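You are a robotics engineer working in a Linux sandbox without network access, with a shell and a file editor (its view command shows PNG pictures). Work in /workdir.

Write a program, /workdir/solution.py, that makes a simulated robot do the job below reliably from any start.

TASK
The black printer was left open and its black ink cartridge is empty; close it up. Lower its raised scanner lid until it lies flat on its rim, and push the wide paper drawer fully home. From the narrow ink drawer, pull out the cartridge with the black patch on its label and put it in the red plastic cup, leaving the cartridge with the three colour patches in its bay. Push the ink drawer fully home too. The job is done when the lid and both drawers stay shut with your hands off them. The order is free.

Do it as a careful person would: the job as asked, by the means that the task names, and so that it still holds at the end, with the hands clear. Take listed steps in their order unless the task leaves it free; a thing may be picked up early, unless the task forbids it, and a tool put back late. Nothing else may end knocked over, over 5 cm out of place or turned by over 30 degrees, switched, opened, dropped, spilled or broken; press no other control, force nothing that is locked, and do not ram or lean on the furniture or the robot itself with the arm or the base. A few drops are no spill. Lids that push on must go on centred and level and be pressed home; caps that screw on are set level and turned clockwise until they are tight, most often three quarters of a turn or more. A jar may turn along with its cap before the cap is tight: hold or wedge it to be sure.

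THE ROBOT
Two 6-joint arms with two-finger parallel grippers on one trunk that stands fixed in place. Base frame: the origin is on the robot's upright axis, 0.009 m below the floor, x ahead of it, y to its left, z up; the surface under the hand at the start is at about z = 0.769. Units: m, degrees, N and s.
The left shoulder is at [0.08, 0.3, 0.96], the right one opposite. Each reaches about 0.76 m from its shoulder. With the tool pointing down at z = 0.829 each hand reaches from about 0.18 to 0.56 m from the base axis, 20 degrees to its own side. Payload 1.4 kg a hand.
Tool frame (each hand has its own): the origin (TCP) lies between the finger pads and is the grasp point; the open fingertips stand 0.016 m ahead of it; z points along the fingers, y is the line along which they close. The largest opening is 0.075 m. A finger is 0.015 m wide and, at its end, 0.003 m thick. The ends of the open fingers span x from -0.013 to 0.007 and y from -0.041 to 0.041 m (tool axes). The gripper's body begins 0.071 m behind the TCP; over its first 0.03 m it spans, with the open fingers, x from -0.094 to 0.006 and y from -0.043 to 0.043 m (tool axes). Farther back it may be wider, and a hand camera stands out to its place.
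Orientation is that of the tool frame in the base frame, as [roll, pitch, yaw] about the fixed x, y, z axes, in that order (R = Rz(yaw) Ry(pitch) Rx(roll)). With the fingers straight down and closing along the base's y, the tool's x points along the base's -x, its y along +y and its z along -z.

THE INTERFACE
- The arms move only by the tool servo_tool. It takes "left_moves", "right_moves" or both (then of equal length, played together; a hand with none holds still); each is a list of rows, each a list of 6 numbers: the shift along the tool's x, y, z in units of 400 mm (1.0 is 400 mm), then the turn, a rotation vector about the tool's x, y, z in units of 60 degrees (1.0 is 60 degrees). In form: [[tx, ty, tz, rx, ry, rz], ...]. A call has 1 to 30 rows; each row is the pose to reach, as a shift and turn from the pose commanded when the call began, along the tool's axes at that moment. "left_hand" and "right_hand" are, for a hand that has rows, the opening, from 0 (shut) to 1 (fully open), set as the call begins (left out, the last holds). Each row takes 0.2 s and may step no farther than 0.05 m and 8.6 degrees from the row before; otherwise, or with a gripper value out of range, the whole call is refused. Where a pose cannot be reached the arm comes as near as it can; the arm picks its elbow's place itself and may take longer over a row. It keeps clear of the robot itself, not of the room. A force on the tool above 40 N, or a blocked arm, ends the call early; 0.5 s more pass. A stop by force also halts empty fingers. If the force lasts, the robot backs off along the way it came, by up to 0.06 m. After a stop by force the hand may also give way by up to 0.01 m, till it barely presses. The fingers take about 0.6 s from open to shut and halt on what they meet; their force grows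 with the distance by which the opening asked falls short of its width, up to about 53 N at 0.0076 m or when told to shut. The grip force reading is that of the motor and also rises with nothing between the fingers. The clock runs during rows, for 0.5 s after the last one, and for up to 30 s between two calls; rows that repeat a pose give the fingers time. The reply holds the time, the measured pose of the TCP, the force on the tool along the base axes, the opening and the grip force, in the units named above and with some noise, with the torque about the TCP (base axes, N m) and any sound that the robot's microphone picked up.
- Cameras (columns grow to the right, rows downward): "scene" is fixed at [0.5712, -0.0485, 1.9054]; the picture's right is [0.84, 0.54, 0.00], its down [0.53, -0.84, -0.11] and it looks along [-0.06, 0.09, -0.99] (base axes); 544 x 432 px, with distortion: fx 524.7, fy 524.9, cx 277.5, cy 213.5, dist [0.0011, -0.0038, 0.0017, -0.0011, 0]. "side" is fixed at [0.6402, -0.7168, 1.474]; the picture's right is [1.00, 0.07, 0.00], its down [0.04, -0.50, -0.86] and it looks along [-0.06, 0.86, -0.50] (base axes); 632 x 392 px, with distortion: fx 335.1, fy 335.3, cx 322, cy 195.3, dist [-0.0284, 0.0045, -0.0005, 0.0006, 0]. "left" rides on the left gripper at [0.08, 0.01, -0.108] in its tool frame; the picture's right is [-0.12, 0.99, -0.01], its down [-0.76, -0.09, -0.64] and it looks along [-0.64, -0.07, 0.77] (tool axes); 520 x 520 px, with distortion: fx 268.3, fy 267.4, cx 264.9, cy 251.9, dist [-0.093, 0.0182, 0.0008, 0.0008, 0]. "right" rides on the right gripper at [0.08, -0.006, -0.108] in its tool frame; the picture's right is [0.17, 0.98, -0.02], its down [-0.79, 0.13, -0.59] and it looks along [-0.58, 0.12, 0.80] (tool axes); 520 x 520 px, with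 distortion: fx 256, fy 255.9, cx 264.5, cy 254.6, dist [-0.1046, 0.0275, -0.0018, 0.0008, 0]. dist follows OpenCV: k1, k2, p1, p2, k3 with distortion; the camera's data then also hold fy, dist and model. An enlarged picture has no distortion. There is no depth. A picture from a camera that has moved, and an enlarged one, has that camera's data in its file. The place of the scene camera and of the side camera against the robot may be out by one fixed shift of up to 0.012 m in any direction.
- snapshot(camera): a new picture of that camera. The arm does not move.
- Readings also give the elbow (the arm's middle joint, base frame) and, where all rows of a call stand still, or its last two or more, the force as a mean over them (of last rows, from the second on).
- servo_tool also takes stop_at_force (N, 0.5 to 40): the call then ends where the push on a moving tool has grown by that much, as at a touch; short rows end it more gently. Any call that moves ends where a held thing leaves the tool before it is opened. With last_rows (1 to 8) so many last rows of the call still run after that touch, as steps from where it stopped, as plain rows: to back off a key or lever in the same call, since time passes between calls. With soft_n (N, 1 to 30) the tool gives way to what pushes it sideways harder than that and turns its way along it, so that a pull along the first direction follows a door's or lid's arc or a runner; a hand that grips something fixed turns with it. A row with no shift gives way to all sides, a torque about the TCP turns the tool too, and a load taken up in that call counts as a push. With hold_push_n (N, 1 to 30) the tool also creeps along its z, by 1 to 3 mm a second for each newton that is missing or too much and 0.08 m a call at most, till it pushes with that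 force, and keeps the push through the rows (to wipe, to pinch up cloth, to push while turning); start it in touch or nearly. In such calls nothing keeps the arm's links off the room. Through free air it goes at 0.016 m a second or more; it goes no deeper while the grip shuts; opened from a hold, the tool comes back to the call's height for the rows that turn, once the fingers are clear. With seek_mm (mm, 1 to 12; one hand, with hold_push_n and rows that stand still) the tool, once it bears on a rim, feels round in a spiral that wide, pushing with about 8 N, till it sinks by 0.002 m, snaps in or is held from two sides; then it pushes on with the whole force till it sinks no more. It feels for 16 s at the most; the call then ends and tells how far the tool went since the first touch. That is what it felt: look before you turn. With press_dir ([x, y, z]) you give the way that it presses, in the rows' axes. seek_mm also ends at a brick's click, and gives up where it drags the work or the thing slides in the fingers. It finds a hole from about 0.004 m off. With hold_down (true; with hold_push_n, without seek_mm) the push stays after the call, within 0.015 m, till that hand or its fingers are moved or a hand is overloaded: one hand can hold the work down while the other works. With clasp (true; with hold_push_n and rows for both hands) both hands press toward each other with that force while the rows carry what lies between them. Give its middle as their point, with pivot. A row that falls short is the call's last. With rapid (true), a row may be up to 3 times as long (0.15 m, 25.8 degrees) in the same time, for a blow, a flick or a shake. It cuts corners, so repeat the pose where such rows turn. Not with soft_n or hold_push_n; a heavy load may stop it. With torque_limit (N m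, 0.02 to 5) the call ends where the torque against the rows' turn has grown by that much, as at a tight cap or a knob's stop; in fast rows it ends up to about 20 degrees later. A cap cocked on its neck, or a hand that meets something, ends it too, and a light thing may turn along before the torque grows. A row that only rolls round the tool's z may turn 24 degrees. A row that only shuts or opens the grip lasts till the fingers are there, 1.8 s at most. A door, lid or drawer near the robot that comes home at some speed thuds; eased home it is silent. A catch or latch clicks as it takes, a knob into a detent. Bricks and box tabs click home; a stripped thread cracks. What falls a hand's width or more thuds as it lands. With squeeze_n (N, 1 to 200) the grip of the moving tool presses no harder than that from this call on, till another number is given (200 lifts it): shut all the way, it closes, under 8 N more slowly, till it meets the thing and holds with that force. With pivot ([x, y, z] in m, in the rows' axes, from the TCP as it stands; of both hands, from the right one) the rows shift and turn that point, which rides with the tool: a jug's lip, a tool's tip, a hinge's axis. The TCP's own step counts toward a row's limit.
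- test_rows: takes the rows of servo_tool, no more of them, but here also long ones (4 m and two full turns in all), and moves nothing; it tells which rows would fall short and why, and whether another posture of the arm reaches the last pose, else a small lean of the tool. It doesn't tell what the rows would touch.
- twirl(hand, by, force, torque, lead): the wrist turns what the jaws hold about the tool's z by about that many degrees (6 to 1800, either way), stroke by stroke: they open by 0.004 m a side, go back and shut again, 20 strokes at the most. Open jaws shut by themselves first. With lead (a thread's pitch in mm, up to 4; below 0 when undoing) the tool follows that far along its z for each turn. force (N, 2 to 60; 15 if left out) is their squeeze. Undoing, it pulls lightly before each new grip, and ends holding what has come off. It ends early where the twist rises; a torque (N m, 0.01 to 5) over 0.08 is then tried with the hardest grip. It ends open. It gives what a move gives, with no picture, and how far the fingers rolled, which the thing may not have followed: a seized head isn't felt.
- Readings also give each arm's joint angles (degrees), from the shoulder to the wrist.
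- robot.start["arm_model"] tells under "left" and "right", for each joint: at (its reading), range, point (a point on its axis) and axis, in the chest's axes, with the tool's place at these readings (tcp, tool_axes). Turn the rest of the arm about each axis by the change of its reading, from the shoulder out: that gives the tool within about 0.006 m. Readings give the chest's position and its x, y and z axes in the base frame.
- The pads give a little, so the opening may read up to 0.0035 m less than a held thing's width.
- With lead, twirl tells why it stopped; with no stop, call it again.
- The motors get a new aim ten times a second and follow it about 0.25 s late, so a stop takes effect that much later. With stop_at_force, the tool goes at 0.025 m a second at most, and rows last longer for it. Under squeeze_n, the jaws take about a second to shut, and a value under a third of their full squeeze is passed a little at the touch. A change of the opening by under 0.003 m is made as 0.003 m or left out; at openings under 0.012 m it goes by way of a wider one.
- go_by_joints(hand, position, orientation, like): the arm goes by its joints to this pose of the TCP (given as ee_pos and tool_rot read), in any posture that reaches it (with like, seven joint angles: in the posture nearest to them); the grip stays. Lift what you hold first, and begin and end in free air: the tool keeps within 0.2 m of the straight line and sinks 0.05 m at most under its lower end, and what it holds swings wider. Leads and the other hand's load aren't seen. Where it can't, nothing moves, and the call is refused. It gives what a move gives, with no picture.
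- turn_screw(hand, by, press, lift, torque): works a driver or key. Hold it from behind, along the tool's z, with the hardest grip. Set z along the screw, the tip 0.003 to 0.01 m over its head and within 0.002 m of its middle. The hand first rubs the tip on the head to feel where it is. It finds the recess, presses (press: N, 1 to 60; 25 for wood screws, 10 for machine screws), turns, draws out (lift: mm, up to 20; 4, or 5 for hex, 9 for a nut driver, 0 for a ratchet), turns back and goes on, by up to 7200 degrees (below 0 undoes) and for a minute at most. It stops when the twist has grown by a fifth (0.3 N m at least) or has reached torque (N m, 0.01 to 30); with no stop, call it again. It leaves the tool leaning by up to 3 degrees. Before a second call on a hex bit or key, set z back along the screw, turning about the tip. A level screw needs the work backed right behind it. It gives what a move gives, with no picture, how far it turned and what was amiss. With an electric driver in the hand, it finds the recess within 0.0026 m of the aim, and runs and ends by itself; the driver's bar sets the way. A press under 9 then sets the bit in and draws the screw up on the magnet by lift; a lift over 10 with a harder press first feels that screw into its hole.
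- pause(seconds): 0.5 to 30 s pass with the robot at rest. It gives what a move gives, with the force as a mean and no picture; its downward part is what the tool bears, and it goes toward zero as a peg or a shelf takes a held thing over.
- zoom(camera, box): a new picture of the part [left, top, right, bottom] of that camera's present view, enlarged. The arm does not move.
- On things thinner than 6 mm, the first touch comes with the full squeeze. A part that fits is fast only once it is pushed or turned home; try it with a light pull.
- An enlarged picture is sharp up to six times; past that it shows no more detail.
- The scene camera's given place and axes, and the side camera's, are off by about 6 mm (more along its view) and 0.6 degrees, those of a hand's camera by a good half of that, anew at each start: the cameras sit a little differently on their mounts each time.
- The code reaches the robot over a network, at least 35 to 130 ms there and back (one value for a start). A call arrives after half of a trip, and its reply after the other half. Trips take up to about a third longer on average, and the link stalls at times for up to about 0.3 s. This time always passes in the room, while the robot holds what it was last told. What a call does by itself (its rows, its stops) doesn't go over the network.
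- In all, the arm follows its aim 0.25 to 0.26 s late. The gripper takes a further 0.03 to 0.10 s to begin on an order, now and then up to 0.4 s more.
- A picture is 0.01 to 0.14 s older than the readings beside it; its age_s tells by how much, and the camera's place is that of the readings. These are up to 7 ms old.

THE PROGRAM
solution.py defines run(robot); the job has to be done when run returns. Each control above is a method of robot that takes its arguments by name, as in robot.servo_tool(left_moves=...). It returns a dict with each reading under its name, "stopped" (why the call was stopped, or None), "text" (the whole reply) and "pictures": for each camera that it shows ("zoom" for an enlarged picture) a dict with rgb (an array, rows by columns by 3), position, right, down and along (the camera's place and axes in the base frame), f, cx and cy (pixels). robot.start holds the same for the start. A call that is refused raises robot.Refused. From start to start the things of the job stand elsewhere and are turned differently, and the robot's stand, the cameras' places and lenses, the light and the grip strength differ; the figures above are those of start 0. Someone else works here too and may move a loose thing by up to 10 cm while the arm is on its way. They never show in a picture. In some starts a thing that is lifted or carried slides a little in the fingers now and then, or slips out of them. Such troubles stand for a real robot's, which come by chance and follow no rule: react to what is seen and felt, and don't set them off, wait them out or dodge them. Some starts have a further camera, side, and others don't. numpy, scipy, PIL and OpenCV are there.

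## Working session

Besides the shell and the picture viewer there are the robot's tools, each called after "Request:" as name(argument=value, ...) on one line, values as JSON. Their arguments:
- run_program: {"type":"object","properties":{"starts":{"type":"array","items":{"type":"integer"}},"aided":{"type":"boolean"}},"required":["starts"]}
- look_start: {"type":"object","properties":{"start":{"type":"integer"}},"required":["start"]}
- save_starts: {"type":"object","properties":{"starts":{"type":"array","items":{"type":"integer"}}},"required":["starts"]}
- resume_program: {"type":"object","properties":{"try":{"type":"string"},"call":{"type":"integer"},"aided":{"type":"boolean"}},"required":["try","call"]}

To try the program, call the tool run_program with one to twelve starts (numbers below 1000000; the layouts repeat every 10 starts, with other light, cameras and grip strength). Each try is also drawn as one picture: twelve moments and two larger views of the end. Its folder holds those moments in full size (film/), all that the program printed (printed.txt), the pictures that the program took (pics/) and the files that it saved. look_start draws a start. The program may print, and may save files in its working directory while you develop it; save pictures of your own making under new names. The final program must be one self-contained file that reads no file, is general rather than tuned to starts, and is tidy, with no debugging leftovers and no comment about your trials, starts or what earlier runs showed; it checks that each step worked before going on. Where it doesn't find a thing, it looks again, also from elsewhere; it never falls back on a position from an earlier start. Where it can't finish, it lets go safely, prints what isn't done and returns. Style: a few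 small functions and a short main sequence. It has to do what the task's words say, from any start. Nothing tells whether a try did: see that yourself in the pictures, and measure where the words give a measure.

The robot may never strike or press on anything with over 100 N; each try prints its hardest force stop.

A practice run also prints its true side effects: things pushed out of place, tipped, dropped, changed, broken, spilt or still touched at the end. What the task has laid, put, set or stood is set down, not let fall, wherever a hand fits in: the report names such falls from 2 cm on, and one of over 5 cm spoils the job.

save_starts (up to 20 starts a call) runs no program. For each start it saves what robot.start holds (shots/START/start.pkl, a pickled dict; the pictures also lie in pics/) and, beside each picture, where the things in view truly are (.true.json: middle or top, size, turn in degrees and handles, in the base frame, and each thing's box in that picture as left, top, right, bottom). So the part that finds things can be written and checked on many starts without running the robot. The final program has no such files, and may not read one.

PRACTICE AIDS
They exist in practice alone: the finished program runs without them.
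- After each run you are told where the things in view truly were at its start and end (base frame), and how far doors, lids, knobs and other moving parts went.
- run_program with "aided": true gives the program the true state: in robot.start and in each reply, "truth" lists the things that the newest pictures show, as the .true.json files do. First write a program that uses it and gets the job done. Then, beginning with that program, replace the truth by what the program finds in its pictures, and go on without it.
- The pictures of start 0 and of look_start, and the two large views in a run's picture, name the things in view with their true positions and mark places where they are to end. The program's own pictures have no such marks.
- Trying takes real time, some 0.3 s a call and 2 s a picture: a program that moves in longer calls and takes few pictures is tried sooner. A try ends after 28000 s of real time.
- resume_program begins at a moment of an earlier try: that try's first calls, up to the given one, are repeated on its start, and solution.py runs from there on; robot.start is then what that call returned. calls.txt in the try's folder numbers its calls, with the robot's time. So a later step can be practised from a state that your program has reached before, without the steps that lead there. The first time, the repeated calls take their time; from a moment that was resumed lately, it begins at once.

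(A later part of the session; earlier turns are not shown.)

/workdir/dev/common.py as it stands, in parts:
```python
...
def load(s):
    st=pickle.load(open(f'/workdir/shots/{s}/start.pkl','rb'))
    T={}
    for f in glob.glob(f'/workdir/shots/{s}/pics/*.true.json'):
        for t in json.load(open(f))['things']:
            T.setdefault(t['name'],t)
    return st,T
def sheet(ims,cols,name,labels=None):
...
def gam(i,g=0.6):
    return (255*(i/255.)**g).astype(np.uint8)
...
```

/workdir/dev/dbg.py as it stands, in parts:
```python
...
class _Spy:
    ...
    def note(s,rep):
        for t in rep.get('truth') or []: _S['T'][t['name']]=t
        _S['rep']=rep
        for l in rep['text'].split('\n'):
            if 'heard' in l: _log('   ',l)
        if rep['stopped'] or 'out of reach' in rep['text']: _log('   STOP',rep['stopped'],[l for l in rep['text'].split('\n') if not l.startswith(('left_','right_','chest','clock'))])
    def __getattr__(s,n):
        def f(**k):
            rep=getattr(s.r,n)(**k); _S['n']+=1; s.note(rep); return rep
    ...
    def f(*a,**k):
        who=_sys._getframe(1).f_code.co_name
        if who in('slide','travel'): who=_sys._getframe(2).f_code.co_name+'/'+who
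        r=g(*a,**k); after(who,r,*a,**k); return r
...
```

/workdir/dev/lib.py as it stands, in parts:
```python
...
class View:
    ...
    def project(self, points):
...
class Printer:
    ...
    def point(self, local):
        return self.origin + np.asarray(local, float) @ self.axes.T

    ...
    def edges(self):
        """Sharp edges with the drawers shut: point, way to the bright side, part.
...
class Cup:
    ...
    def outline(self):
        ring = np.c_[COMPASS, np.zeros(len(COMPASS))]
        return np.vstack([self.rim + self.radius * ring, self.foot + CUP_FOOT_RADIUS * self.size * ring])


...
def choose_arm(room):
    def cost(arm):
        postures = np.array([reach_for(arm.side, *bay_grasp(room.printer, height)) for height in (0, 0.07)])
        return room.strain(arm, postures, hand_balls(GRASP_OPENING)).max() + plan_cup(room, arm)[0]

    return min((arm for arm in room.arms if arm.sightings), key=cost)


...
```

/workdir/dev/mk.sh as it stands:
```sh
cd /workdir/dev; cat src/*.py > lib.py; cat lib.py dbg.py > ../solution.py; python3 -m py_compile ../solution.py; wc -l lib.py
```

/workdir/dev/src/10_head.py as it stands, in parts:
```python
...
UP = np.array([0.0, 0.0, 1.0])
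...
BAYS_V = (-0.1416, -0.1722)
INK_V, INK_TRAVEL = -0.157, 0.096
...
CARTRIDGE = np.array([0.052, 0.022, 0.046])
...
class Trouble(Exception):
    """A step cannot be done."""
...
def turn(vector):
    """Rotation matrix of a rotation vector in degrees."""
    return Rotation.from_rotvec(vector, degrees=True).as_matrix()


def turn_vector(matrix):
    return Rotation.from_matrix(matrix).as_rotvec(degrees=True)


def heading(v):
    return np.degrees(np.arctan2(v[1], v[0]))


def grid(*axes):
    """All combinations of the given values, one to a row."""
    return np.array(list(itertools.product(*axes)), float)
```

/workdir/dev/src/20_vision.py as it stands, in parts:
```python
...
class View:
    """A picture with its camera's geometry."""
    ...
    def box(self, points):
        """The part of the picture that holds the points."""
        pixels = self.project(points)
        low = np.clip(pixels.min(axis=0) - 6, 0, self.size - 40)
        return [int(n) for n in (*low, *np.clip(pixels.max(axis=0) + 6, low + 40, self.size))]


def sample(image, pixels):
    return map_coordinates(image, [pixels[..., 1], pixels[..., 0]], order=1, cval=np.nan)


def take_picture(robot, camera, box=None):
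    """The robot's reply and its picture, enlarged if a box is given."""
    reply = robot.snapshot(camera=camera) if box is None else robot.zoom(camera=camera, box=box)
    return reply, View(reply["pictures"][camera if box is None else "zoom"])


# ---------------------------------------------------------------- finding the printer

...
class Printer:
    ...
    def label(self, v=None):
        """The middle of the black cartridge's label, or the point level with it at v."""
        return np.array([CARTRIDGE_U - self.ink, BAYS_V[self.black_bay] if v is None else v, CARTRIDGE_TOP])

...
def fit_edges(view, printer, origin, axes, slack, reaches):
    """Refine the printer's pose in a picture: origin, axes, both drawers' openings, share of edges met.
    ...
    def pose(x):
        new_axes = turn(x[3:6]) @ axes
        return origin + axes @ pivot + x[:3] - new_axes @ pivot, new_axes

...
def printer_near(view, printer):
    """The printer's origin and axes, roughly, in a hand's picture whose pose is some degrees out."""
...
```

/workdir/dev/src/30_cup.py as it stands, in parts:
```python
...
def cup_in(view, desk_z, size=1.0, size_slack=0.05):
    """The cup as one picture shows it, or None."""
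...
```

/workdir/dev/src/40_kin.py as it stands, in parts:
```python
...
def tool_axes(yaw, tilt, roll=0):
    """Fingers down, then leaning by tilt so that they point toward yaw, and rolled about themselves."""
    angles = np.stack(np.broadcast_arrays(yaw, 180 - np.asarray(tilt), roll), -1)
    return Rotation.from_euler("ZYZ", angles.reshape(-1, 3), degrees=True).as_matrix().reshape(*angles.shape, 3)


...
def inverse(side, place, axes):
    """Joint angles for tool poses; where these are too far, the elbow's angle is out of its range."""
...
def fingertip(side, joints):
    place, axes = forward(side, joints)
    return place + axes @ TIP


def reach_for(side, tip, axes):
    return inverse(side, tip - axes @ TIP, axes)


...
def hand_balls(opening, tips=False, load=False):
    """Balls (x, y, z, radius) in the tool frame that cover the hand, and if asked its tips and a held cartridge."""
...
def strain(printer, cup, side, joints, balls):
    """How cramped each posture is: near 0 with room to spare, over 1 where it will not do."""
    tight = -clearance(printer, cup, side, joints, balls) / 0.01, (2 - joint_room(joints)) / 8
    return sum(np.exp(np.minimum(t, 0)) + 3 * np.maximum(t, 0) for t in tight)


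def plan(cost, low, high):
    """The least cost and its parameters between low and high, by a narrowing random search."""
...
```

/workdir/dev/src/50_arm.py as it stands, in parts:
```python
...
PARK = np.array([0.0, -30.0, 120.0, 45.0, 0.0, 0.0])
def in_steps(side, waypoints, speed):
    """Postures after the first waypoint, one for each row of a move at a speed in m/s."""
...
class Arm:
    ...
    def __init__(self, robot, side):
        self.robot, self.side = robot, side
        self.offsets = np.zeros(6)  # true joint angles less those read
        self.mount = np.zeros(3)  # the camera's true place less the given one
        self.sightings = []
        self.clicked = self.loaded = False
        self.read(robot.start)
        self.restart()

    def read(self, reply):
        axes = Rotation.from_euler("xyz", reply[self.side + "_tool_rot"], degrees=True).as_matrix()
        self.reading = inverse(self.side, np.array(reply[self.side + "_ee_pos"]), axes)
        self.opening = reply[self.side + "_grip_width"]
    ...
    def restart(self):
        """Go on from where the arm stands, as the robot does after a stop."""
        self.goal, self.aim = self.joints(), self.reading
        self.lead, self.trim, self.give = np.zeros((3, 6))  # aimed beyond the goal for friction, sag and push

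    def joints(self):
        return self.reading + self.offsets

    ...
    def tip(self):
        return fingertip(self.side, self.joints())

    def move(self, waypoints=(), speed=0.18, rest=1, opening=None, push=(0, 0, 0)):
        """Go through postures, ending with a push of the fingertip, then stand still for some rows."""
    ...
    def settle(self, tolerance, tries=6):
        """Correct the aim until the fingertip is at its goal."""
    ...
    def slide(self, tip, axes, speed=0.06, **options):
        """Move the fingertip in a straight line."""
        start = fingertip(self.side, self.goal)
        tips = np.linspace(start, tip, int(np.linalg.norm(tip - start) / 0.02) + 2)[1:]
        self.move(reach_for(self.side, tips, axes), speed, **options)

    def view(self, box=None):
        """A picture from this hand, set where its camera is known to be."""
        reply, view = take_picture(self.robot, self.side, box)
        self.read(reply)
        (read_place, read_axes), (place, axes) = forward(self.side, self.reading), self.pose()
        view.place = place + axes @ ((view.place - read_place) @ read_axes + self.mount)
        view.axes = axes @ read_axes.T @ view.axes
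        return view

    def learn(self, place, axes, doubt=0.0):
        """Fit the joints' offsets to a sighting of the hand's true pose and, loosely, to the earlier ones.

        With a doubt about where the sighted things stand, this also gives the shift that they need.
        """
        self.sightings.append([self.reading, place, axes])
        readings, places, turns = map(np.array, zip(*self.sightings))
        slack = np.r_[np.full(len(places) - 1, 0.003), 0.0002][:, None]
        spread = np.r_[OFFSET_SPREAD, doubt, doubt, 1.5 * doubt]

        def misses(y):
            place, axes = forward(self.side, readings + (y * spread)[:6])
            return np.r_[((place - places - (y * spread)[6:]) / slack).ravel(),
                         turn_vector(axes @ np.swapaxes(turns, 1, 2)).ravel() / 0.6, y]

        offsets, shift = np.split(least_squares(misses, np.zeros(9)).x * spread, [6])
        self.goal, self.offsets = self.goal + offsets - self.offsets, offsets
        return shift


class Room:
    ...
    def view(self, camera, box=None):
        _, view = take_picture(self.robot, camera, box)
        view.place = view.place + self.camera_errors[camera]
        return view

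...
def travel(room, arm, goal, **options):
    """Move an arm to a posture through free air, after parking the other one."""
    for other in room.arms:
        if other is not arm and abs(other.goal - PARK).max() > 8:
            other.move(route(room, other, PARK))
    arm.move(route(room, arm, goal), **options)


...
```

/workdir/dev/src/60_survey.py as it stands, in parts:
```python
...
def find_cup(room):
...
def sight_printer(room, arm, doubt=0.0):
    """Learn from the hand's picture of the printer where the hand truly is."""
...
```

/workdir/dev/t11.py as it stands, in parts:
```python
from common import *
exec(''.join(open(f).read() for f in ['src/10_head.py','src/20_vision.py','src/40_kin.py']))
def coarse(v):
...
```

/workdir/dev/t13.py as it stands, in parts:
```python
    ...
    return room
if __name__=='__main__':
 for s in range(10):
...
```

Request:
run_program(starts=[1], aided=true)

```text
start 1: the program ran to its end; ended at 5 s after 3 calls; force stops 0; side effects: none; picture: runs/007_start1/film.png
truly, at the start (base frame, m): printer scanner lid middle [0.735, 0.192, 0.979], turned to 28.5 degrees (shut 0.0, open 70.0); printer paper drawer middle [0.616, 0.189, 0.775], slid to 0.08 (shut 0.0, open 0.29); black ink cartridge middle [0.519, 0.046, 0.808], turned -89.0 degrees; plastic cup middle [0.396, -0.27, 0.799], turned 66.0 degrees; printer ink drawer middle [0.523, 0.031, 0.797], slid to 0.0932 (shut 0.0, open 0.1); printer power key middle [0.532, 0.3, 0.872], slid to -0.0 (shut 0.0, open 0.003); printer copy key middle [0.532, 0.272, 0.872], slid to -0.0 (shut 0.0, open 0.003); printer photo key middle [0.533, 0.244, 0.872], slid to -0.0 (shut 0.0, open 0.003); printer scan key middle [0.534, 0.216, 0.872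], slid to -0.0 (shut 0.0, open 0.003); printer test page key middle [0.534, 0.188, 0.872], slid to -0.0 (shut 0.0, open 0.003); printer head clean key middle [0.535, 0.16, 0.872], slid to -0.0 (shut 0.0, open 0.003); power adapter middle [0.344, 0.439, 0.686], turned 155.0 degrees; stack of copy paper middle [0.624, 0.19, 0.779], turned -89.0 degrees; statement envelope middle [0.651, -0.36, 0.766], turned -52.0 degrees; black tape roll middle [0.452, 0.524, 0.688], turned -177.0 degrees; printer output tray middle [0.678, 0.191, 0.8], slid to 0.0 (shut 0.0, open 0.15)
truly, at the end (base frame, m): printer scanner lid middle [0.735, 0.192, 0.979], turned to 28.5 degrees (shut 0.0, open 70.0); printer paper drawer middle [0.616, 0.189, 0.775], slid to 0.08 (shut 0.0, open 0.29); black ink cartridge middle [0.519, 0.046, 0.808], turned -89.0 degrees; plastic cup middle [0.396, -0.27, 0.799], turned 66.0 degrees; printer ink drawer middle [0.523, 0.031, 0.797], slid to 0.0932 (shut 0.0, open 0.1); statement envelope middle [0.651, -0.36, 0.766], turned -52.0 degrees; printer power key middle [0.532, 0.3, 0.872], slid to -0.0 (shut 0.0, open 0.003); printer copy key middle [0.532, 0.272, 0.872], slid to -0.0 (shut 0.0, open 0.003); printer photo key middle [0.533, 0.244, 0.872], slid to -0.0 (shut 0.0, open 0.003); printer scan key middle [0.534, 0.216, 0.872], slid to -0.0 (shut 0.0, open 0.003); printer test page key middle [0.534, 0.188, 0.872], slid to -0.0 (shut 0.0, open 0.003); perforated monitor riser middle [0.721, -0.347, 0.819], turned -102.0 degrees; printer head clean key middle [0.535, 0.16, 0.872], slid to -0.0 (shut 0.0, open 0.003); colour ink cartridge middle [0.519, 0.015, 0.808], turned -89.0 degrees; stack of copy paper middle [0.624, 0.19, 0.779],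 turned -89.0 degrees
truly, parts that move: printer scanner lid turns from 0 (shut) to 70 (open) degrees: 28.5 at the start, 28.5 to 28.5 on the way, 28.5 at the end; printer paper drawer slides from 0 (shut) to 290 (open) mm: 80 at the start, 80 to 80 on the way, 80 at the end; printer ink drawer slides from 0 (shut) to 100 (open) mm: 93.2 at the start, 93.2 to 93.2 on the way, 93.2 at the end; printer power key slides from 0 (shut) to 3 (open) mm: -0 at the start, -0 to -0 on the way, -0 at the end; printer copy key slides from 0 (shut) to 3 (open) mm: -0 at the start, -0 to -0 on the way, -0 at the end; printer photo key slides from 0 (shut) to 3 (open) mm: -0 at the start, -0 to -0 on the way, -0 at the end; printer scan key slides from 0 (shut) to 3 (open) mm: -0 at the start, -0 to -0 on the way, -0 at the end; printer test page key slides from 0 (shut) to 3 (open) mm: -0 at the start, -0 to -0 on the way, -0 at the end
CRASH ion.py", line 657, in view
    self.read(reply)
    ~~~~~~~~~^^^^^^^
  File "solution.py", line 599, in read
    axes = Rotation.from_euler("xyz", reply[self.side + "_tool_rot"], degrees=True).as_matrix()
                                      ~~~~~^^^^^^^^^^^^^^^^^^^^^^^^^
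KeyError: 'left_tool_rot'
```

```bash
cd /workdir/dev; python3 - <<'E'
s=open('src/50_arm.py').read()
a=s.index("    def view(self, box=None):\n        \"\"\"A picture from this"); b=s.index("    def learn(")
s=s[:a]+'''    def view(self):
        """A picture from this hand, set where its camera is known to be."""
        view = take_picture(self.robot, self.side)
        read_axes = view.axes @ self.camera_axes.T
        self.reading = inverse(self.side, view.place - read_axes @ self.camera_place, read_axes)
        place, axes = self.pose()
        view.place, view.axes = place + axes @ (self.camera_place + self.mount), axes @ self.camera_axes
        return view

'''+s[b:]
s=s.replace('''        self.restart()

    def read''','''        self.restart()
        view, (place, axes) = View(robot.start["pictures"][side]), self.pose()
        self.camera_place, self.camera_axes = (view.place - place) @ axes, axes.T @ view.axes

    def read''').replace("_, view = take_picture","view = take_picture")
open('src/50_arm.py','w').write(s)
s=open('src/20_vision.py').read()
a=s.index("def take_picture"); b=s.index("# ---------------------------------------------------------------- finding the printer")
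s=s[:a]+'''def take_picture(robot, camera, box=None):
    if box is None:
        return View(robot.snapshot(camera=camera)["pictures"][camera])
    return View(robot.zoom(camera=camera, box=box)["pictures"]["zoom"])


'''+s[b:]
open('src/20_vision.py','w').write(s)
s=open('dbg.py').read()
s=s.replace("        _S['rep']=rep\n","        if 'left_ft_force' in rep: _S['rep']=rep\n").replace("rep['stopped']","rep.get('stopped')")
open('dbg.py','w').write(s)
E
sh mk.sh
```

```text
1003 lib.py
```

Request:
run_program(starts=[1], aided=true)

```text
start 1: the program ran to its end; ended at 83 s after 57 calls; force stops 0; side effects: printer black ink is still touched; picture: runs/008_start1/film.png
truly, at the start (base frame, m): printer scanner lid middle [0.735, 0.192, 0.979], turned to 28.5 degrees (shut 0.0, open 70.0); printer paper drawer middle [0.616, 0.189, 0.775], slid to 0.08 (shut 0.0, open 0.29); black ink cartridge middle [0.519, 0.046, 0.808], turned -89.0 degrees; plastic cup middle [0.396, -0.27, 0.799], turned 66.0 degrees; printer ink drawer middle [0.523, 0.031, 0.797], slid to 0.0932 (shut 0.0, open 0.1); printer power key middle [0.532, 0.3, 0.872], slid to -0.0 (shut 0.0, open 0.003); printer copy key middle [0.532, 0.272, 0.872], slid to -0.0 (shut 0.0, open 0.003); printer photo key middle [0.533, 0.244, 0.872], slid to -0.0 (shut 0.0, open 0.003); printer scan key middle [0.534, 0.216, 0.872], slid to -0.0 (shut 0.0, open 0.003); printer test page key middle [0.534, 0.188, 0.872], slid to -0.0 (shut 0.0, open 0.003); printer head clean key middle [0.535, 0.16, 0.872], slid to -0.0 (shut 0.0, open 0.003); power adapter middle [0.344, 0.439, 0.686], turned 155.0 degrees; stack of copy paper middle [0.624, 0.19, 0.779], turned -89.0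 degrees; statement envelope middle [0.651, -0.36, 0.766], turned -52.0 degrees; black tape roll middle [0.452, 0.524, 0.688], turned -177.0 degrees; printer output tray middle [0.678, 0.191, 0.8], slid to 0.0 (shut 0.0, open 0.15)
truly, at the end (base frame, m): printer scanner lid middle [0.735, 0.192, 0.979], turned to 28.3 degrees (shut 0.0, open 70.0); printer paper drawer middle [0.616, 0.189, 0.775], slid to 0.08 (shut 0.0, open 0.29); black ink cartridge middle [0.514, 0.043, 0.87], turned -90.0 degrees; plastic cup middle [0.396, -0.27, 0.799], turned 66.0 degrees; printer ink drawer middle [0.517, 0.03, 0.797], slid to 0.0999 (shut 0.0, open 0.1); colour ink cartridge middle [0.513, 0.015, 0.808], turned -88.0 degrees; printer head clean key middle [0.535, 0.16, 0.872], slid to -0.0 (shut 0.0, open 0.003); printer test page key middle [0.534, 0.188, 0.872], slid to -0.0 (shut 0.0, open 0.003); printer scan key middle [0.534, 0.216, 0.872], slid to -0.0 (shut 0.0, open 0.003); printer photo key middle [0.533, 0.244, 0.872], slid to -0.0 (shut 0.0, open 0.003); stack of copy paper middle [0.624, 0.19, 0.779], turned -89.0 degrees; printer copy key middle [0.532, 0.272, 0.872], slid to -0.0 (shut 0.0, open 0.003); printer output tray middle [0.678, 0.191, 0.8], slid to 0.0 (shut 0.0, open 0.15); printer power key middle [0.532, 0.3, 0.872], slid to -0.0 (shut 0.0, open 0.003); printer middle [0.702, 0.191, 0.828], turned -89.0 degrees; power adapter middle [0.344, 0.439, 0.686], turned 155.0 degrees
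truly, parts that move: printer scanner lid turns from 0 (shut) to 70 (open) degrees: 28.5 at the start, 28.3 to 28.5 on the way, 28.3 at the end; printer paper drawer slides from 0 (shut) to 290 (open) mm: 80 at the start, 80 to 80 on the way, 80 at the end; printer ink drawer slides from 0 (shut) to 100 (open) mm: 93.2 at the start, 92.8 to 99.9 on the way, 99.9 at the end; printer power key slides from 0 (shut) to 3 (open) mm: -0 at the start, -0 to -0 on the way, -0 at the end; printer copy key slides from 0 (shut) to 3 (open) mm: -0 at the start, -0 to -0 on the way, -0 at the end; printer photo key slides from 0 (shut) to 3 (open) mm: -0 at the start, -0 to -0 on the way, -0 at the end; printer scan key slides from 0 (shut) to 3 (open) mm: -0 at the start, -0 to -0 on the way, -0 at the end; printer test page key slides from 0 (shut) to 3 (open) mm: -0 at the start, -0 to -0 on the way, -0 at the end
CRASH and_balls
    return np.array(balls + load * [(x, 0, z, 0.016) for x, z in ((0.017, 0.03), (0, 0.052), (-0.018, 0.037))])
                            ~~~~~^~~~~~~~~~~~~~~~~~~~~~~~~~~~~~~~~~~~~~~~~~~~~~~~~~~~~~~~~~~~~~~~~~~~~~~~~~~~~
TypeError: can't multiply sequence by non-int of type 'numpy.bool'
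```

```bash
cd /workdir; cat runs/008_start1/out.txt | cut -c1-230
```

```text
1 l park_and_calibrate dq[0.13 -0.48 -0.79 0.42 -0.02 -0.07] op74.9 | i93.2 p80.0 l28.5 c[-40 -141 43] t0 cup[-170 -455 34] pr[0 0 0]
2 l park_and_calibrate dq[-0.29 -0.13 0.32 -0.43 0.48 -0.17] op74.9
  view 0 park_and_calibrate left
  mount [1.2 -6.7 3.9]
4 l park_and_calibrate dq[-0.13 -0.16 0.34 -0.03 0.22 -0.25] op30.8
5 r park_and_calibrate dq[-0.02 -0.63 -0.30 0.17 0.18 -0.12] op74.9
6 r park_and_calibrate dq[0.17 -0.27 0.51 -0.70 -0.18 0.11] op74.9
  view 1 park_and_calibrate right
  mount [1.7 2.3 -2.4]
8 r park_and_calibrate dq[-0.03 -0.19 0.16 0.68 0.10 0.21] op30.8
  view 2 <genexpr> scene
  view 3 find_printer scene
  fit [92.7 79.2] [1.00 1.00 0.86 1.00]
  fit [92.7 79.3] [1.00 1.00 1.00 1.00]
  lid 30.0
  view 4 <genexpr> scene
  cup ('[-170.8 -455.0 0.0]', np.float64(1.088))
  view 5 find_cup scene
  cup ('[-170.0 -454.4 0.0]', np.float64(1.06))
  plan plan_look 0.03 [-2.01 34.28 -0.53 0.23]
13 l survey/travel tip[-73.2 -110.8 170.8] err[-0.7 -2.2 -1.5] dq[-0.01 0.59 -0.65 -0.16 0.52 -0.25] op30.8 ft[-3 3 -1]
  view 6 sight_printer left
  fit [93.0 79.3] [0.86 0.91 1.00 0.35]
  learn surprise [2.2 2.0 -10.9] [1.3 -0.7 -3.3] offs [-0.2 0.2 0.1 -1.0 -0.3 3.3] shift [-0.6 -3.6 10.4]
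  plan plan_look 0.03 [-3.95 34.73 0.05 0.23]
15 l survey/travel tip[-84.6 -132.8 165.1] err[-0.0 -0.6 0.1] dq[-0.21 0.60 -0.26 0.26 0.49 0.24] op30.8 ft[-1 2 0]
  view 7 sight_printer left
  fit [92.5 79.4] [1.00 1.00 1.00 0.35]
  learn surprise [-1.1 -5.1 -1.5] [1.3 -1.0 2.6] offs [-0.5 0.4 -0.1 -0.7 1.1 2.3] shift [1.0 6.2 1.9]
  plan plan_look 0.03 [-4.43 32.50 2.66 0.24]
17 l survey/travel tip[-75.7 -83.5 167.6] err[0.7 -0.5 -0.6] dq[0.20 -0.84 0.51 -0.26 -0.28 -0.21] op30.8 ft[4 -2 1]
  view 8 sight_printer left
  fit [92.2 79.2] [1.00 0.98 1.00 1.00]
  learn surprise [-2.1 2.8 -0.2] [-0.5 -1.1 0.4] offs [0.1 -0.2 0.1 -0.7 0.9 2.8] shift [3.4 1.6 3.7]
  plan plan_look 0.10 [10.33 40.23 2.51 0.24]
19 l survey/travel tip[-215.8 113.5 272.9] err[-1.2 0.6 1.1] dq[-0.02 -0.26 0.41 0.33 -0.12 0.29] op30.8 ft[2 -1 2]
20 r survey/travel tip[-87.6 -117.0 172.8] err[-0.8 3.1 0.7] dq[-0.13 0.64 -0.41 -0.20 -0.11 0.06] op30.8 ft[-2 -4 -2]
  view 9 sight_printer right
  fit [91.8 78.6] [1.00 0.91 1.00 1.00]
  learn surprise [5.0 4.6 -1.4] [-1.6 -1.7 0.2] offs [0.6 1.0 -0.6 -1.5 -1.8 -1.2] shift [0.0 0.0 0.0]
  plan plan_look 0.05 [8.84 34.49 -2.12 0.24]
22 r survey/travel tip[-79.1 -142.1 162.8] err[-1.6 -1.7 -4.1] dq[-0.18 -0.97 0.39 -0.01 0.35 0.09] op30.8 ft[4 4 1]
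  view 10 sight_printer right
  fit [92.0 78.6] [1.00 1.00 1.00 0.41]
  learn surprise [-0.8 -1.0 -0.5] [0.1 0.6 0.4] offs [0.5 0.9 -0.4 -1.4 -1.5 -1.4] shift [0.0 0.0 0.0]
  plan plan_look 0.11 [19.08 39.38 -0.62 0.23]
24 r survey/travel tip[-94.0 -101.1 162.9] err[1.6 1.7 1.7] dq[0.19 0.56 -0.10 -0.23 -0.22 -0.33] op30.8 ft[-3 -5 -2]
  view 11 sight_printer right
  fit [92.2 78.9] [1.00 0.91 1.00 0.95]
  learn surprise [0.3 0.2 -0.2] [-0.5 0.0 -0.3] offs [0.5 1.0 -0.6 -1.3 -1.6 -1.4] shift [0.0 0.0 0.0]
  plan plan_cup 8.98 [-91.89]
  plan plan_cup 0.06 [38.02]
26 r pull_cartridge/travel tip[-51.5 -139.9 130.6] err[-0.3 -0.5 0.6] dq[-0.15 0.81 -0.50 0.26 -0.38 0.13] op30.8 ft[-9 -7 -2]
27 r pull_cartridge/slide tip[-51.7 -139.6 109.9] err[-0.5 -0.2 -0.1] dq[-0.20 0.90 0.11 -0.24 -0.33 0.05] op30.8 ft[1 2 3]
  view 12 sight_printer right
  fit [91.7 78.7] [0.78 1.00 1.00 0.55]
  learn surprise [1.0 1.9 1.9] [0.2 0.2 0.3] offs [0.5 1.3 -1.4 -0.9 -1.5 -1.4] shift [0.0 0.0 0.0]
29 r pull_cartridge/slide tip[-50.5 -139.0 84.7] err[0.2 0.4 -0.3] dq[-0.20 0.48 0.88 -0.71 0.14 -0.35] op30.8 ft[0 0 3]
  view 13 sight_printer right
  fit [91.6 79.0] [0.50 1.00 1.00 0.53]
  learn surprise [0.7 -0.4 0.1] [0.2 0.8 0.4] offs [0.4 1.3 -1.6 -0.8 -1.3 -1.5] shift [0.0 0.0 0.0]
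31 r pull_cartridge/slide tip[-50.9 -138.6 73.4] err[-0.3 0.8 -0.6] dq[0.04 0.55 0.60 -0.45 0.01 0.10] op30.8 ft[0 -0 1]
32 r settle tip[-50.5 -139.9 72.3] err[0.1 -0.5 -1.7] dq[-0.19 -0.16 0.51 -0.34 0.21 -0.29] op30.8 ft[1 1 0]
33 r settle tip[-51.4 -139.4 72.8] err[-0.8 -0.0 -1.2] dq[0.07 -0.67 0.03 0.18 -0.10 0.08] op30.8 ft[2 1 -1]
34 r settle tip[-50.0 -140.7 74.7] err[0.6 -1.3 0.7] dq[-0.18 -0.90 -0.16 0.05 0.43 -0.13] op30.8 ft[-1 -1 -1]
35 r settle tip[-51.7 -137.7 73.0] err[-1.1 1.7 -1.0] dq[0.06 -1.00 0.44 -0.36 0.11 0.28] op30.8 ft[5 5 -0]
36 r settle tip[-50.6 -142.0 73.6] err[-0.0 -2.6 -0.4] dq[-0.14 -0.74 -0.68 0.25 -0.28 -0.12] op30.8 ft[-1 -0 -2]
37 r settle tip[-48.2 -136.0 77.9] err[2.4 3.4 3.9] dq[0.11 -0.25 -0.32 -0.01 0.10 -0.10] op30.8 ft[2 0 -1]
38 r pull_cartridge/slide tip[-49.6 -136.9 69.3] err[1.0 2.5 5.3] dq[0.07 1.06 0.11 -0.04 0.15 -0.07] op30.8 ft[0 0 3]
39 r settle tip[-50.0 -140.3 63.3] err[0.6 -0.9 -0.7] dq[-0.09 0.76 -0.52 0.44 0.01 -0.07] op30.8 ft[-1 -1 0]
40 r settle tip[-50.6 -139.3 64.3] err[0.0 0.1 0.3] dq[0.19 0.05 0.53 -0.50 -0.24 0.35] op30.8 ft[-1 -0 1]
41 r pull_cartridge/slide tip[-49.8 -138.2 56.7] err[0.8 1.2 1.7] dq[0.19 1.14 -0.13 0.42 -0.36 0.32] op30.8 ft[-0 0 1]
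42 r settle tip[-50.3 -138.2 55.3] err[0.3 1.2 0.3] dq[-0.12 0.69 -0.10 0.42 -0.03 -0.09] op30.8 ft[1 1 -1]
43 r settle tip[-48.8 -139.4 55.7] err[1.8 -0.0 0.7] dq[-0.09 -0.77 1.01 -0.31 -0.36 0.03] op30.8 ft[5 4 0]
44 r settle tip[-50.2 -137.5 56.0] err[0.4 1.9 1.0] dq[0.14 -0.51 0.49 0.62 0.17 -0.36] op30.8 ft[4 4 0]
45 r settle tip[-49.8 -139.7 55.5] err[0.9 -0.3 0.5] dq[-0.11 0.52 -0.69 1.63 -0.01 0.02] op30.8 ft[-2 -2 1]
46 r settle tip[-51.9 -138.4 54.9] err[-1.3 1.0 -0.1] dq[0.12 0.70 0.05 0.74 -0.42 -0.14] op30.8 ft[-1 -1 -0]
47 r settle tip[-49.5 -140.0 55.5] err[1.1 -0.6 0.5] dq[-0.17 -0.10 0.44 0.61 -0.44 0.24] op30.8 ft[4 4 2] | i92.9 p80.0 l28.4 c[-40 -141 43] t0 cup[-170 -455 34] pr[0 0 0]
48 r pull_cartridge tip[-49.2 -140.6 55.6] err[1.4 -1.2 0.6] dq[-0.17 -0.13 0.47 0.55 -0.19 0.06] op21.3 ft[1 2 0] | i92.8 p80.0 l28.4 c[-40 -140 43] t1 cup[-170 -455 34] pr[0 0 0]
49 r pull_cartridge/slide tip[-50.8 -141.5 56.5] err[-0.2 -2.1 -6.5] dq[-0.10 -0.95 -0.97 1.81 -0.50 -0.14] op21.3 ft[-2 -1 -4] | i94.7 p80.0 l28.4 c[-42 -141 44] t1 cup[-170 -455 34] pr[0 0 0]
50 r pull_cartridge/slide tip[-53.5 -141.7 57.9] err[-2.9 -2.3 -13.1] dq[-0.13 -1.43 -1.23 1.79 -0.90 -0.33] op21.3 ft[-1 -0 -5] | i97.4 p80.0 l28.4 c[-45 -142 44] t2 cup[-170 -455 34] pr[0 0 0]
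51 r pull_cartridge/slide tip[-53.9 -141.7 62.1] err[-3.3 -2.3 -16.9] dq[-0.09 -1.90 -1.06 1.70 -1.10 -0.30] op21.3 ft[-0 -0 -5] | i98.1 p80.0 l28.4 c[-45 -141 48] t2 cup[-170 -455 34] pr[0 0 0]
52 r pull_cartridge/slide tip[-54.5 -141.6 66.0] err[-3.9 -2.2 -21.0] dq[-0.11 -2.38 -0.93 1.60 -1.22 -0.42] op21.3 ft[1 1 -6] | i99.0 p80.0 l28.4 c[-46 -141 52] t3 cup[-170 -455 34] pr[0 0 0]
53 r pull_cartridge/slide tip[-55.1 -141.9 70.9] err[-4.5 -2.5 -24.1] dq[-0.10 -2.52 -1.28 1.86 -1.26 -0.51] op21.3 ft[2 2 -6] | i99.7 p80.0 l28.3 c[-47 -142 57] t3 cup[-170 -455 34] pr[0 0 0]
54 r pull_cartridge/slide tip[-54.7 -141.8 79.5] err[-4.1 -2.4 -23.5] dq[-0.08 -2.47 -1.22 1.75 -1.27 -0.49] op21.3 ft[2 3 -6] | i99.8 p80.0 l28.3 c[-46 -141 65] t3 cup[-170 -455 34] pr[0 0 0]
55 r pull_cartridge/slide tip[-54.3 -143.3 97.4] err[-3.7 -3.9 -13.6] dq[-0.08 -1.60 -0.67 0.52 -0.82 -0.50] op21.3 ft[1 1 -3] | i99.9 p80.0 l28.3 c[-46 -143 84] t3 cup[-170 -455 34] pr[0 0 0]
56 r pull_cartridge/slide tip[-54.0 -143.8 110.1] err[-3.4 -4.4 -8.9] dq[-0.08 -1.24 -0.34 -0.03 -0.67 -0.35] op21.3 ft[0 -0 -2] | i99.9 p80.0 l28.3 c[-45 -144 97] t3 cup[-170 -455 34] pr[0 0 0]
57 r pull_cartridge/slide tip[-54.1 -143.7 118.7] err[-3.5 -4.3 -8.3] dq[-0.10 -1.24 -0.19 -0.22 -0.61 -0.47] op21.3 ft[-1 0 -3] | i99.9 p80.0 l28.3 c[-45 -144 105] t3 cup[-170 -455 34] pr[0 0 0]
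  plan plan_cup 0.06 [38.02]
Traceback (most recent call last):
  File "solution.py", line 1065, in run
    try: _run(_Spy(robot))
         ~~~~^^^^^^^^^^^^^
  File "solution.py", line 994, in run
    put_in_cup(room, arm)
    ~~~~~~~~~~^^^^^^^^^^^
  File "solution.py", line 969, in put_in_cup
    travel(room, arm, reach_for(arm.side, *over_cup(room.cup, yaw, 0.05)), speed=0.1, rest=3)
    ~~~~~~^^^^^^^^^^^^^^^^^^^^^^^^^^^^^^^^^^^^^^^^^^^^^^^^^^^^^^^^^^^^^^^^^^^^^^^^^^^^^^^^^^^
  File "solution.py", line 716, in travel
    arm.move(route(room, arm, goal), **options)
             ~~~~~^^^^^^^^^^^^^^^^^
  File "solution.py", line 721, in route
    balls = hand_balls(arm.opening, tips=True, load=arm.loaded)
  File "solution.py", line 513, in hand_balls
    return np.array(balls + load * [(x, 0, z, 0.016) for x, z in ((0.017, 0.03), (0, 0.052), (-0.018, 0.037))])
                            ~~~~~^~~~~~~~~~~~~~~~~~~~~~~~~~~~~~~~~~~~~~~~~~~~~~~~~~~~~~~~~~~~~~~~~~~~~~~~~~~~~
TypeError: can't multiply sequence by non-int of type 'numpy.bool'

cpu 6.289998510999999
```

```bash
cd /workdir/dev; cat > show.py <<'E'
from common import *
from lib import *
import sys
def obj(c,d): o=c.__new__(c); o.__dict__.update(d); return o
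def entry(e):
    v=obj(View,e['view']); v.rgb=v.rgb.astype(np.float32); v.white=v.rgb.min(2)
    return v,e['printer'] and obj(Printer,e['printer']),e['cup'] and obj(Cup,e['cup'])
def getlog(r): return pickle.load(open(glob.glob(f'/workdir/runs/{r}/log.pkl')[0],'rb'))
def draw(e,k=1.25,over=True):
    v,pr,cup=entry(e); im=cv2.resize(gam(v.rgb,0.7),None,fx=k,fy=k,interpolation=cv2.INTER_CUBIC); pts=[]
    if pr and over:
        P,n,part=pr.edges(); pts+=list(pr.point(P+np.array([[0,0,0],[-pr.ink,0,0],[-pr.ink,0,0],[-pr.paper,0,0]])[part]))
    if cup and over: pts+=list(cup.outline())
    if pts:
      for u,w in (v.project(np.array(pts))+0.5)*k-0.5: cv2.circle(im,(int(round(u)),int(round(w))),0,(0,255,0),-1)
    return im
if __name__=='__main__':
    ims=[];lab=[]
    for a in sys.argv[1:]:
        if '_' in a: L=getlog(a); r=a
        else: ims.append(draw(L[int(a)],1.25 if len(sys.argv)<6 else 0.9)); lab.append(r[9:]+':'+a)
    sheet(ims,3 if len(ims)<7 else 4,'a.png',lab)
E
python3 show.py 008_start1 6 7 13
```

```text
(no output)
```

View /workdir/tmp/a.png

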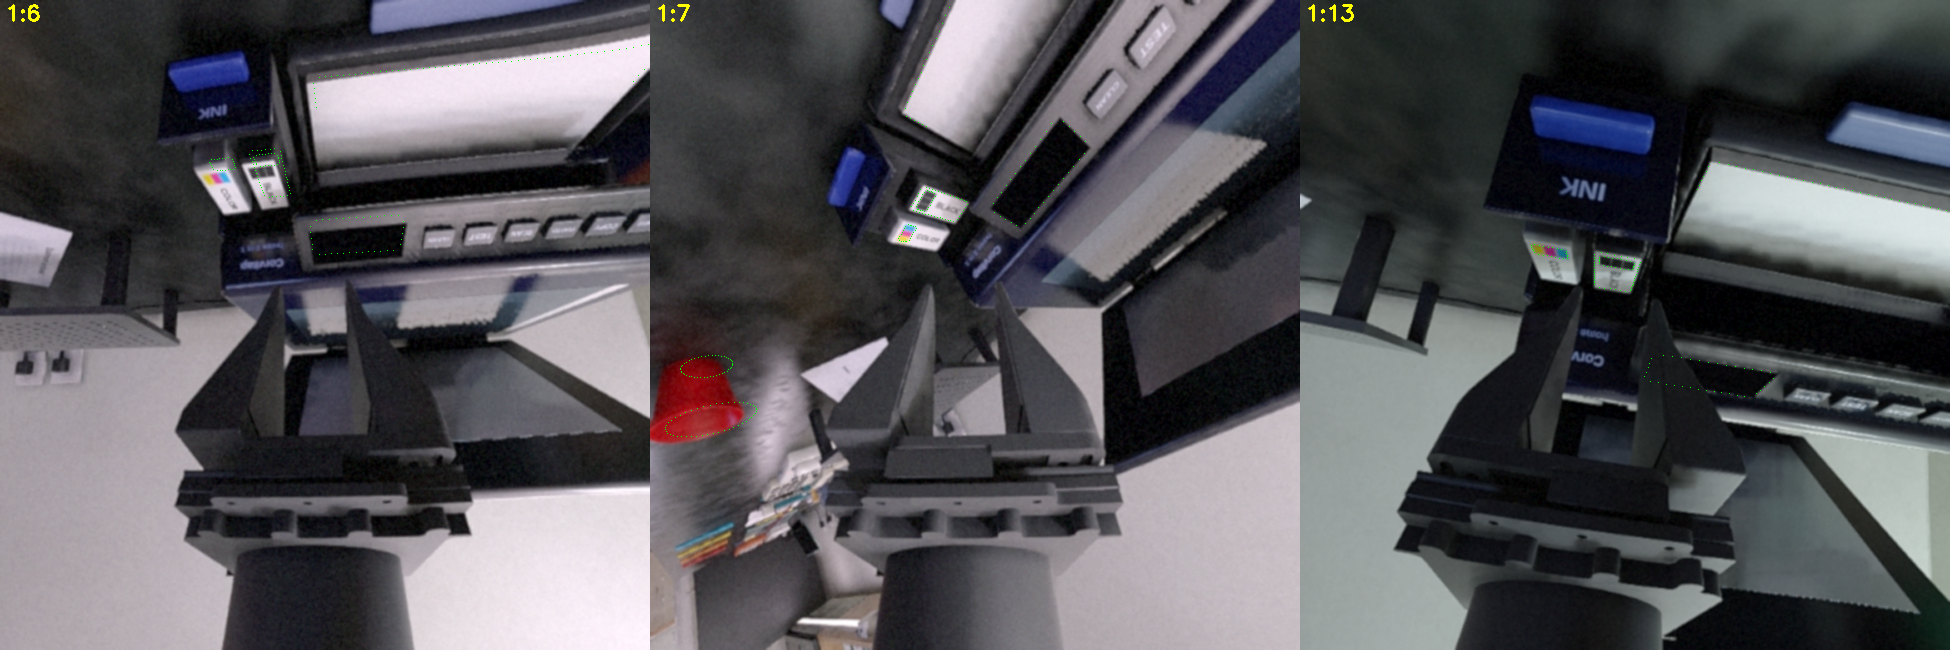

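```bash
cd /workdir/dev; cat > t14.py <<'E'
from show import *
L=getlog('008_start1'); ims=[]
for i in (6,7,8,9):
    v,pr,cup=entry(L[i]); o,ax=printer_near(v,pr)
    print(i,turn_vector(ax@pr.axes.T))
    for k in range(3):
        o,ax,ink,pap,met=fit_edges(v,pr,o,ax,(0.05,10,0.001,0.001),(0.008,0.005,0.003,0.001))
        p,R=L[i]['pose']; print(((pr.point((p-o)@ax)-p)*1e3).round(1),turn_vector(ax@pr.axes.T).round(2),np.round(met,2),round(ink,4),round(pap,4))
        if k==0:
            e=dict(L[i]); e['printer']=dict(e['printer'],origin=o,axes=ax,ink=ink,paper=pap); ims.append(draw(e,2)[:520,200:])
sheet(ims,2,'a.png')
E
python3 t14.py
```

```text
6 [-2.675   0.1938  1.5611]
[  2.1   2.1 -11. ] [-1.28  0.65  3.29] [0.86 0.91 1.   0.35] 0.093 0.0793
[  0.7  -2.2 -12.8] [-2.47  1.99  0.5 ] [1.   0.95 1.   0.85] 0.0923 0.0789
[  0.6  -2.2 -12.9] [-2.46  2.05  0.48] [1.   0.95 1.   0.85] 0.0923 0.0789Traceback (most recent call last):
  File "/workdir/dev/t14.py", line 4, in <module>
    v,pr,cup=entry(L[i]); o,ax=printer_near(v,pr)
                               ~~~~~~~~~~~~^^^^^^
  File "/workdir/dev/lib.py", line 354, in printer_near
    middle, axes, _ = match_front(view, guesses)
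                      ~~~~~~~~~~~^^^^^^^^^^^^^^^
  File "/workdir/dev/lib.py", line 173, in match_front
    raise Trouble("the printer's drawers are not seen")
lib.Trouble: the printer's drawers are not seen
```

View /workdir/tmp/a.png

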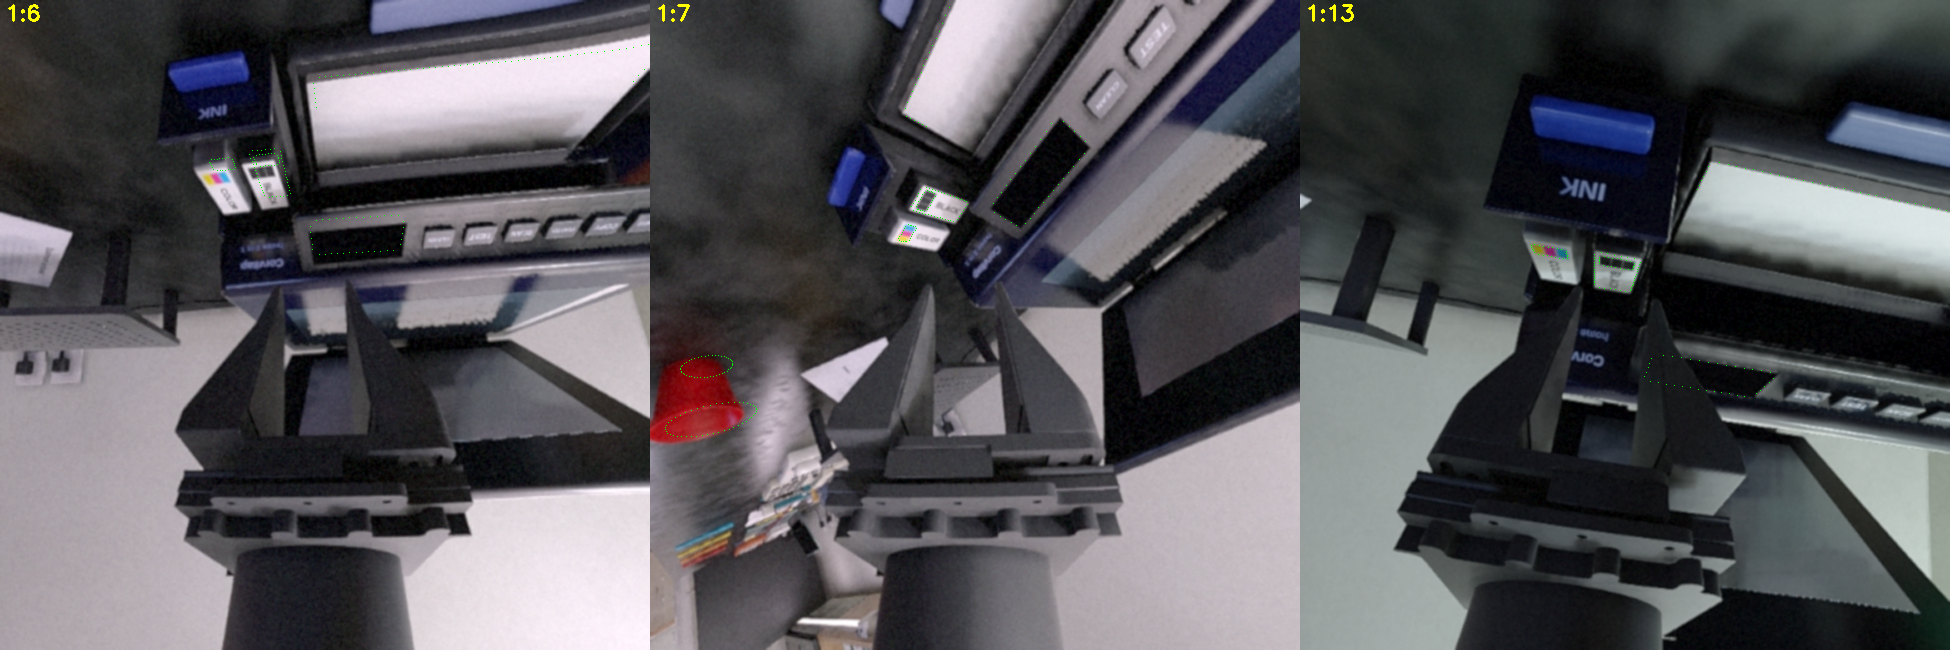

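```bash
cd /workdir/dev; cat > ed.py <<'E'
def rep(f,*pairs):
    p='/workdir/dev/src/'+[x for x in __import__('os').listdir('/workdir/dev/src') if x.startswith(f)][0] if f[0].isdigit() else f
    s=open(p).read()
    for pr in pairs:
        if len(pr)==2:
            assert pr[0] in s,pr[0]; s=s.replace(pr[0],pr[1])
        else:
            a=s.index(pr[0]); b=s.index(pr[1],a+1) if pr[1] else len(s); s=s[:a]+pr[2]+s[b:]
    open(p,'w').write(s)
E
python3 - <<'E'
from ed import rep
rep('10',("-0.0326","-0.0336"),("-0.0055","-0.0065"))
rep('20',("    return (*pose(x), printer.ink + x[6], printer.paper + x[7], [met[part == k].mean() for k in range(4)])",
"""    shown = np.isfinite(sample(view.white, pixels))
    shares = [met[part == k].sum() / max(shown[part == k].sum(), 15) for k in range(4)]
    return (*pose(x), printer.ink + x[6], printer.paper + x[7], shares)"""))
rep('40',("[-0.21, 0.0, 0.978]","[-0.33, 0.0, 0.944]"))
rep('50',("self.lead, self.trim, self.give = np.zeros((3, 6))  # aimed beyond the goal for friction, sag and push","self.lead, self.give = np.zeros((2, 6))  # aimed beyond the goal, for friction and for a push"),
(" + self.trim + extra"," + extra"),
("        aims = [self.aim]\n","        aims = []\n"),
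("""        aims = np.array(in_steps(self.side, aims, 0.22) + rest * aims[-1:])
""","""        self.send(aims, rest, opening)

    def send(self, aims, rest=1, opening=None):
        aims = np.array(in_steps(self.side, [self.aim, *aims], 0.22) + rest * aims[-1:])
"""),
("            self.lead = np.clip(self.lead + 4 * miss","    def slide","""            pull = np.clip(self.lead + miss, -2.5, 2.5)
            self.lead = np.where(abs(miss) < 0.07, self.lead, np.where(pull * miss > 0, pull, miss - 0.5 * pull))
            self.send([self.goal - self.offsets + self.lead])

"""),("tries=6","tries=5"))
rep('60',("    origin, axes, ink, _, met = fit_edges(view, printer, origin, axes, slack, (0.008, 0.005, 0.003, 0.001))",
"    origin, axes, ink, _, met = fit_edges(view, printer, origin, axes, slack, (0.009, 0.005, 0.003) * 3 + (0.001,))"),
("def plan_look(room, arm, target, roll=0):","def plan_look(room, arm, target, aside=0):"),
("    yaw = heading(room.printer.axes[:, 0])\n","    yaw = heading(room.printer.axes[:, 0]) + aside\n"),("roll + x[..., 2]","x[..., 2]"),
("(0, 32, 0, 0.22)","(0, 25, 0, 0.24)"),("(-45, 15, -20, 0.19), (45, 50, 20, 0.32)","(-45, 10, -20, 0.21), (45, 45, 20, 0.34)"),
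("    for arm, roll in itertools.product(room.arms, (0, 50, -50)):\n","    for arm, aside in itertools.product(room.arms, (0, 25, -25)):\n"),("label(-0.11)), roll)","label(-0.11)), aside)"))
E
cat > src/80_cartridge.py <<'E'


# ---------------------------------------------------------------- the cartridge

GRASP_OPENING = 0.031
GRASP_SPOT = np.array([-0.012, 0.0, -0.011])  # the fingertips' middle, from the middle of the label


def bay_grasp(printer, tilt, height=0.0):
    """Fingertip and tool axes at a height over the grasp, with one finger in the gap between the cartridges."""
    aside = np.sign(BAYS_V[printer.black_bay] - INK_V) * 0.0022
    return (printer.point(printer.label() + GRASP_SPOT + (min(0.02 - height / 2, 0), aside, height)),
            tool_axes(heading(printer.axes[:, 0]), tilt))


def plan_grasp(room, arm):
    """Cost and tilt of the easiest way for an arm to pull the cartridge."""
    def cost(x):
        postures = [reach_for(arm.side, *bay_grasp(room.printer, x[:, 0], height)) for height in (0, 0.04, 0.08)]
        return room.strain(arm, np.array(postures), hand_balls(GRASP_OPENING)).max(axis=0) + abs(x[:, 0] - 40) / 100

    least, (tilt,) = plan(cost, [40], [58])
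    return least, tilt


def over_cup(cup, yaw, tilt, height):
    """Fingertip and tool axes that hold the cartridge's underside at a height over the middle of the cup's rim."""
    spot = turn(np.multiply.outer(yaw, UP)) @ GRASP_SPOT
    return cup.rim + spot + (CARTRIDGE[2] + height) * UP, tool_axes(yaw, tilt)


def plan_cup(room, arm, tilt):
    """Cost and heading of the easiest way for an arm to hold the cartridge into the cup."""
    def cost(x):
        postures = np.array([reach_for(arm.side, *over_cup(room.cup, x[:, 0], tilt, h)) for h in (0.05, -0.04)])
        strains = strain(room.printer, None, arm.side, postures, hand_balls(GRASP_OPENING))
        return strains.max(axis=0) + (postures[1, :, 4] / 150) ** 2

    least, (yaw,) = plan(cost, [-150], [150])
    return least, yaw


def check_hold(arm):
    arm.loaded = bool(abs(arm.opening - CARTRIDGE[1]) < 0.005)
    if not arm.loaded:
        raise Trouble("the cartridge is not between the fingers")


def pull_cartridge(room):
    """Grip the black cartridge across its width and draw it up out of its bay. Gives the arm and its tilt."""
    printer = room.printer
    options = [(*plan_grasp(room, arm), arm) for arm in room.arms if arm.sightings]
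    _, tilt, arm = min(options, key=lambda option: option[0] + plan_cup(room, option[2], option[1])[0])
    travel(room, arm, reach_for(arm.side, *bay_grasp(printer, tilt, 0.08)), opening=GRASP_OPENING)
    for height in (0.06, 0.035 + 0.002 * (tilt - 40)):
        arm.slide(*bay_grasp(printer, tilt, height), rest=2)
        sight_printer(room, arm)
    for height, tolerance in ((0.024, 0.002), (0.016, 0.001), (0.008, 0.002), (0, 0.0025)):
        arm.slide(*bay_grasp(printer, tilt, height), 0.03)
        arm.settle(tolerance)
    arm.move(opening=0, rest=3)
    check_hold(arm)
    for height in np.arange(0.01, 0.085, 0.01):
        arm.slide(*bay_grasp(printer, tilt, height), 0.03)
    check_hold(arm)
    printer.ink = 0.1
    return arm, tilt


def put_in_cup(room, arm, tilt):
    for _ in range(5):
        _, yaw = plan_cup(room, arm, tilt)
        travel(room, arm, reach_for(arm.side, *over_cup(room.cup, yaw, tilt, 0.04)), speed=0.1, rest=3)
        check_hold(arm)
        expected, seen = room.cup, cup_in(arm.view(), room.printer.origin[2], room.cup.size, 0.015)
        if seen is None:
            find_cup(room)
            continue
        room.cup = seen
        if np.linalg.norm(seen.rim - expected.rim) < 0.02:
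            break
    arm.slide(*over_cup(room.cup, yaw, tilt, 0.012), rest=2)
    arm.settle(0.002)
    cup_in(arm.view(), room.printer.origin[2], room.cup.size, 0.015)
    for height in np.arange(0.002, -0.07, -0.008):
        arm.slide(*over_cup(room.cup, yaw, tilt, height), 0.03)
        if arm.tip()[2] > fingertip(arm.side, arm.goal)[2] + 0.005:
            break
    arm.move([arm.joints()], opening=0.034, rest=3)
    arm.loaded = False
    arm.slide(*over_cup(room.cup, yaw, tilt, 0.02), rest=2)
    arm.view()
E
python3 - <<'E'
from ed import rep
rep('90',("    arm = choose_arm(room)\n",""),("        pull_cartridge(room, arm)\n        put_in_cup(room, arm)\n","        put_in_cup(room, *pull_cartridge(room))\n"),("        travel(room, arm, PARK)\n","        travel(room, arm, PARK)\n    view = room.view('scene')\n    room.view('scene', view.box(room.printer.point(grid((-0.11, 0.01), (-0.2, 0.13), (0.02, 0.11)))))\n"))
E
sh mk.sh
```

```text
1021 lib.py
```

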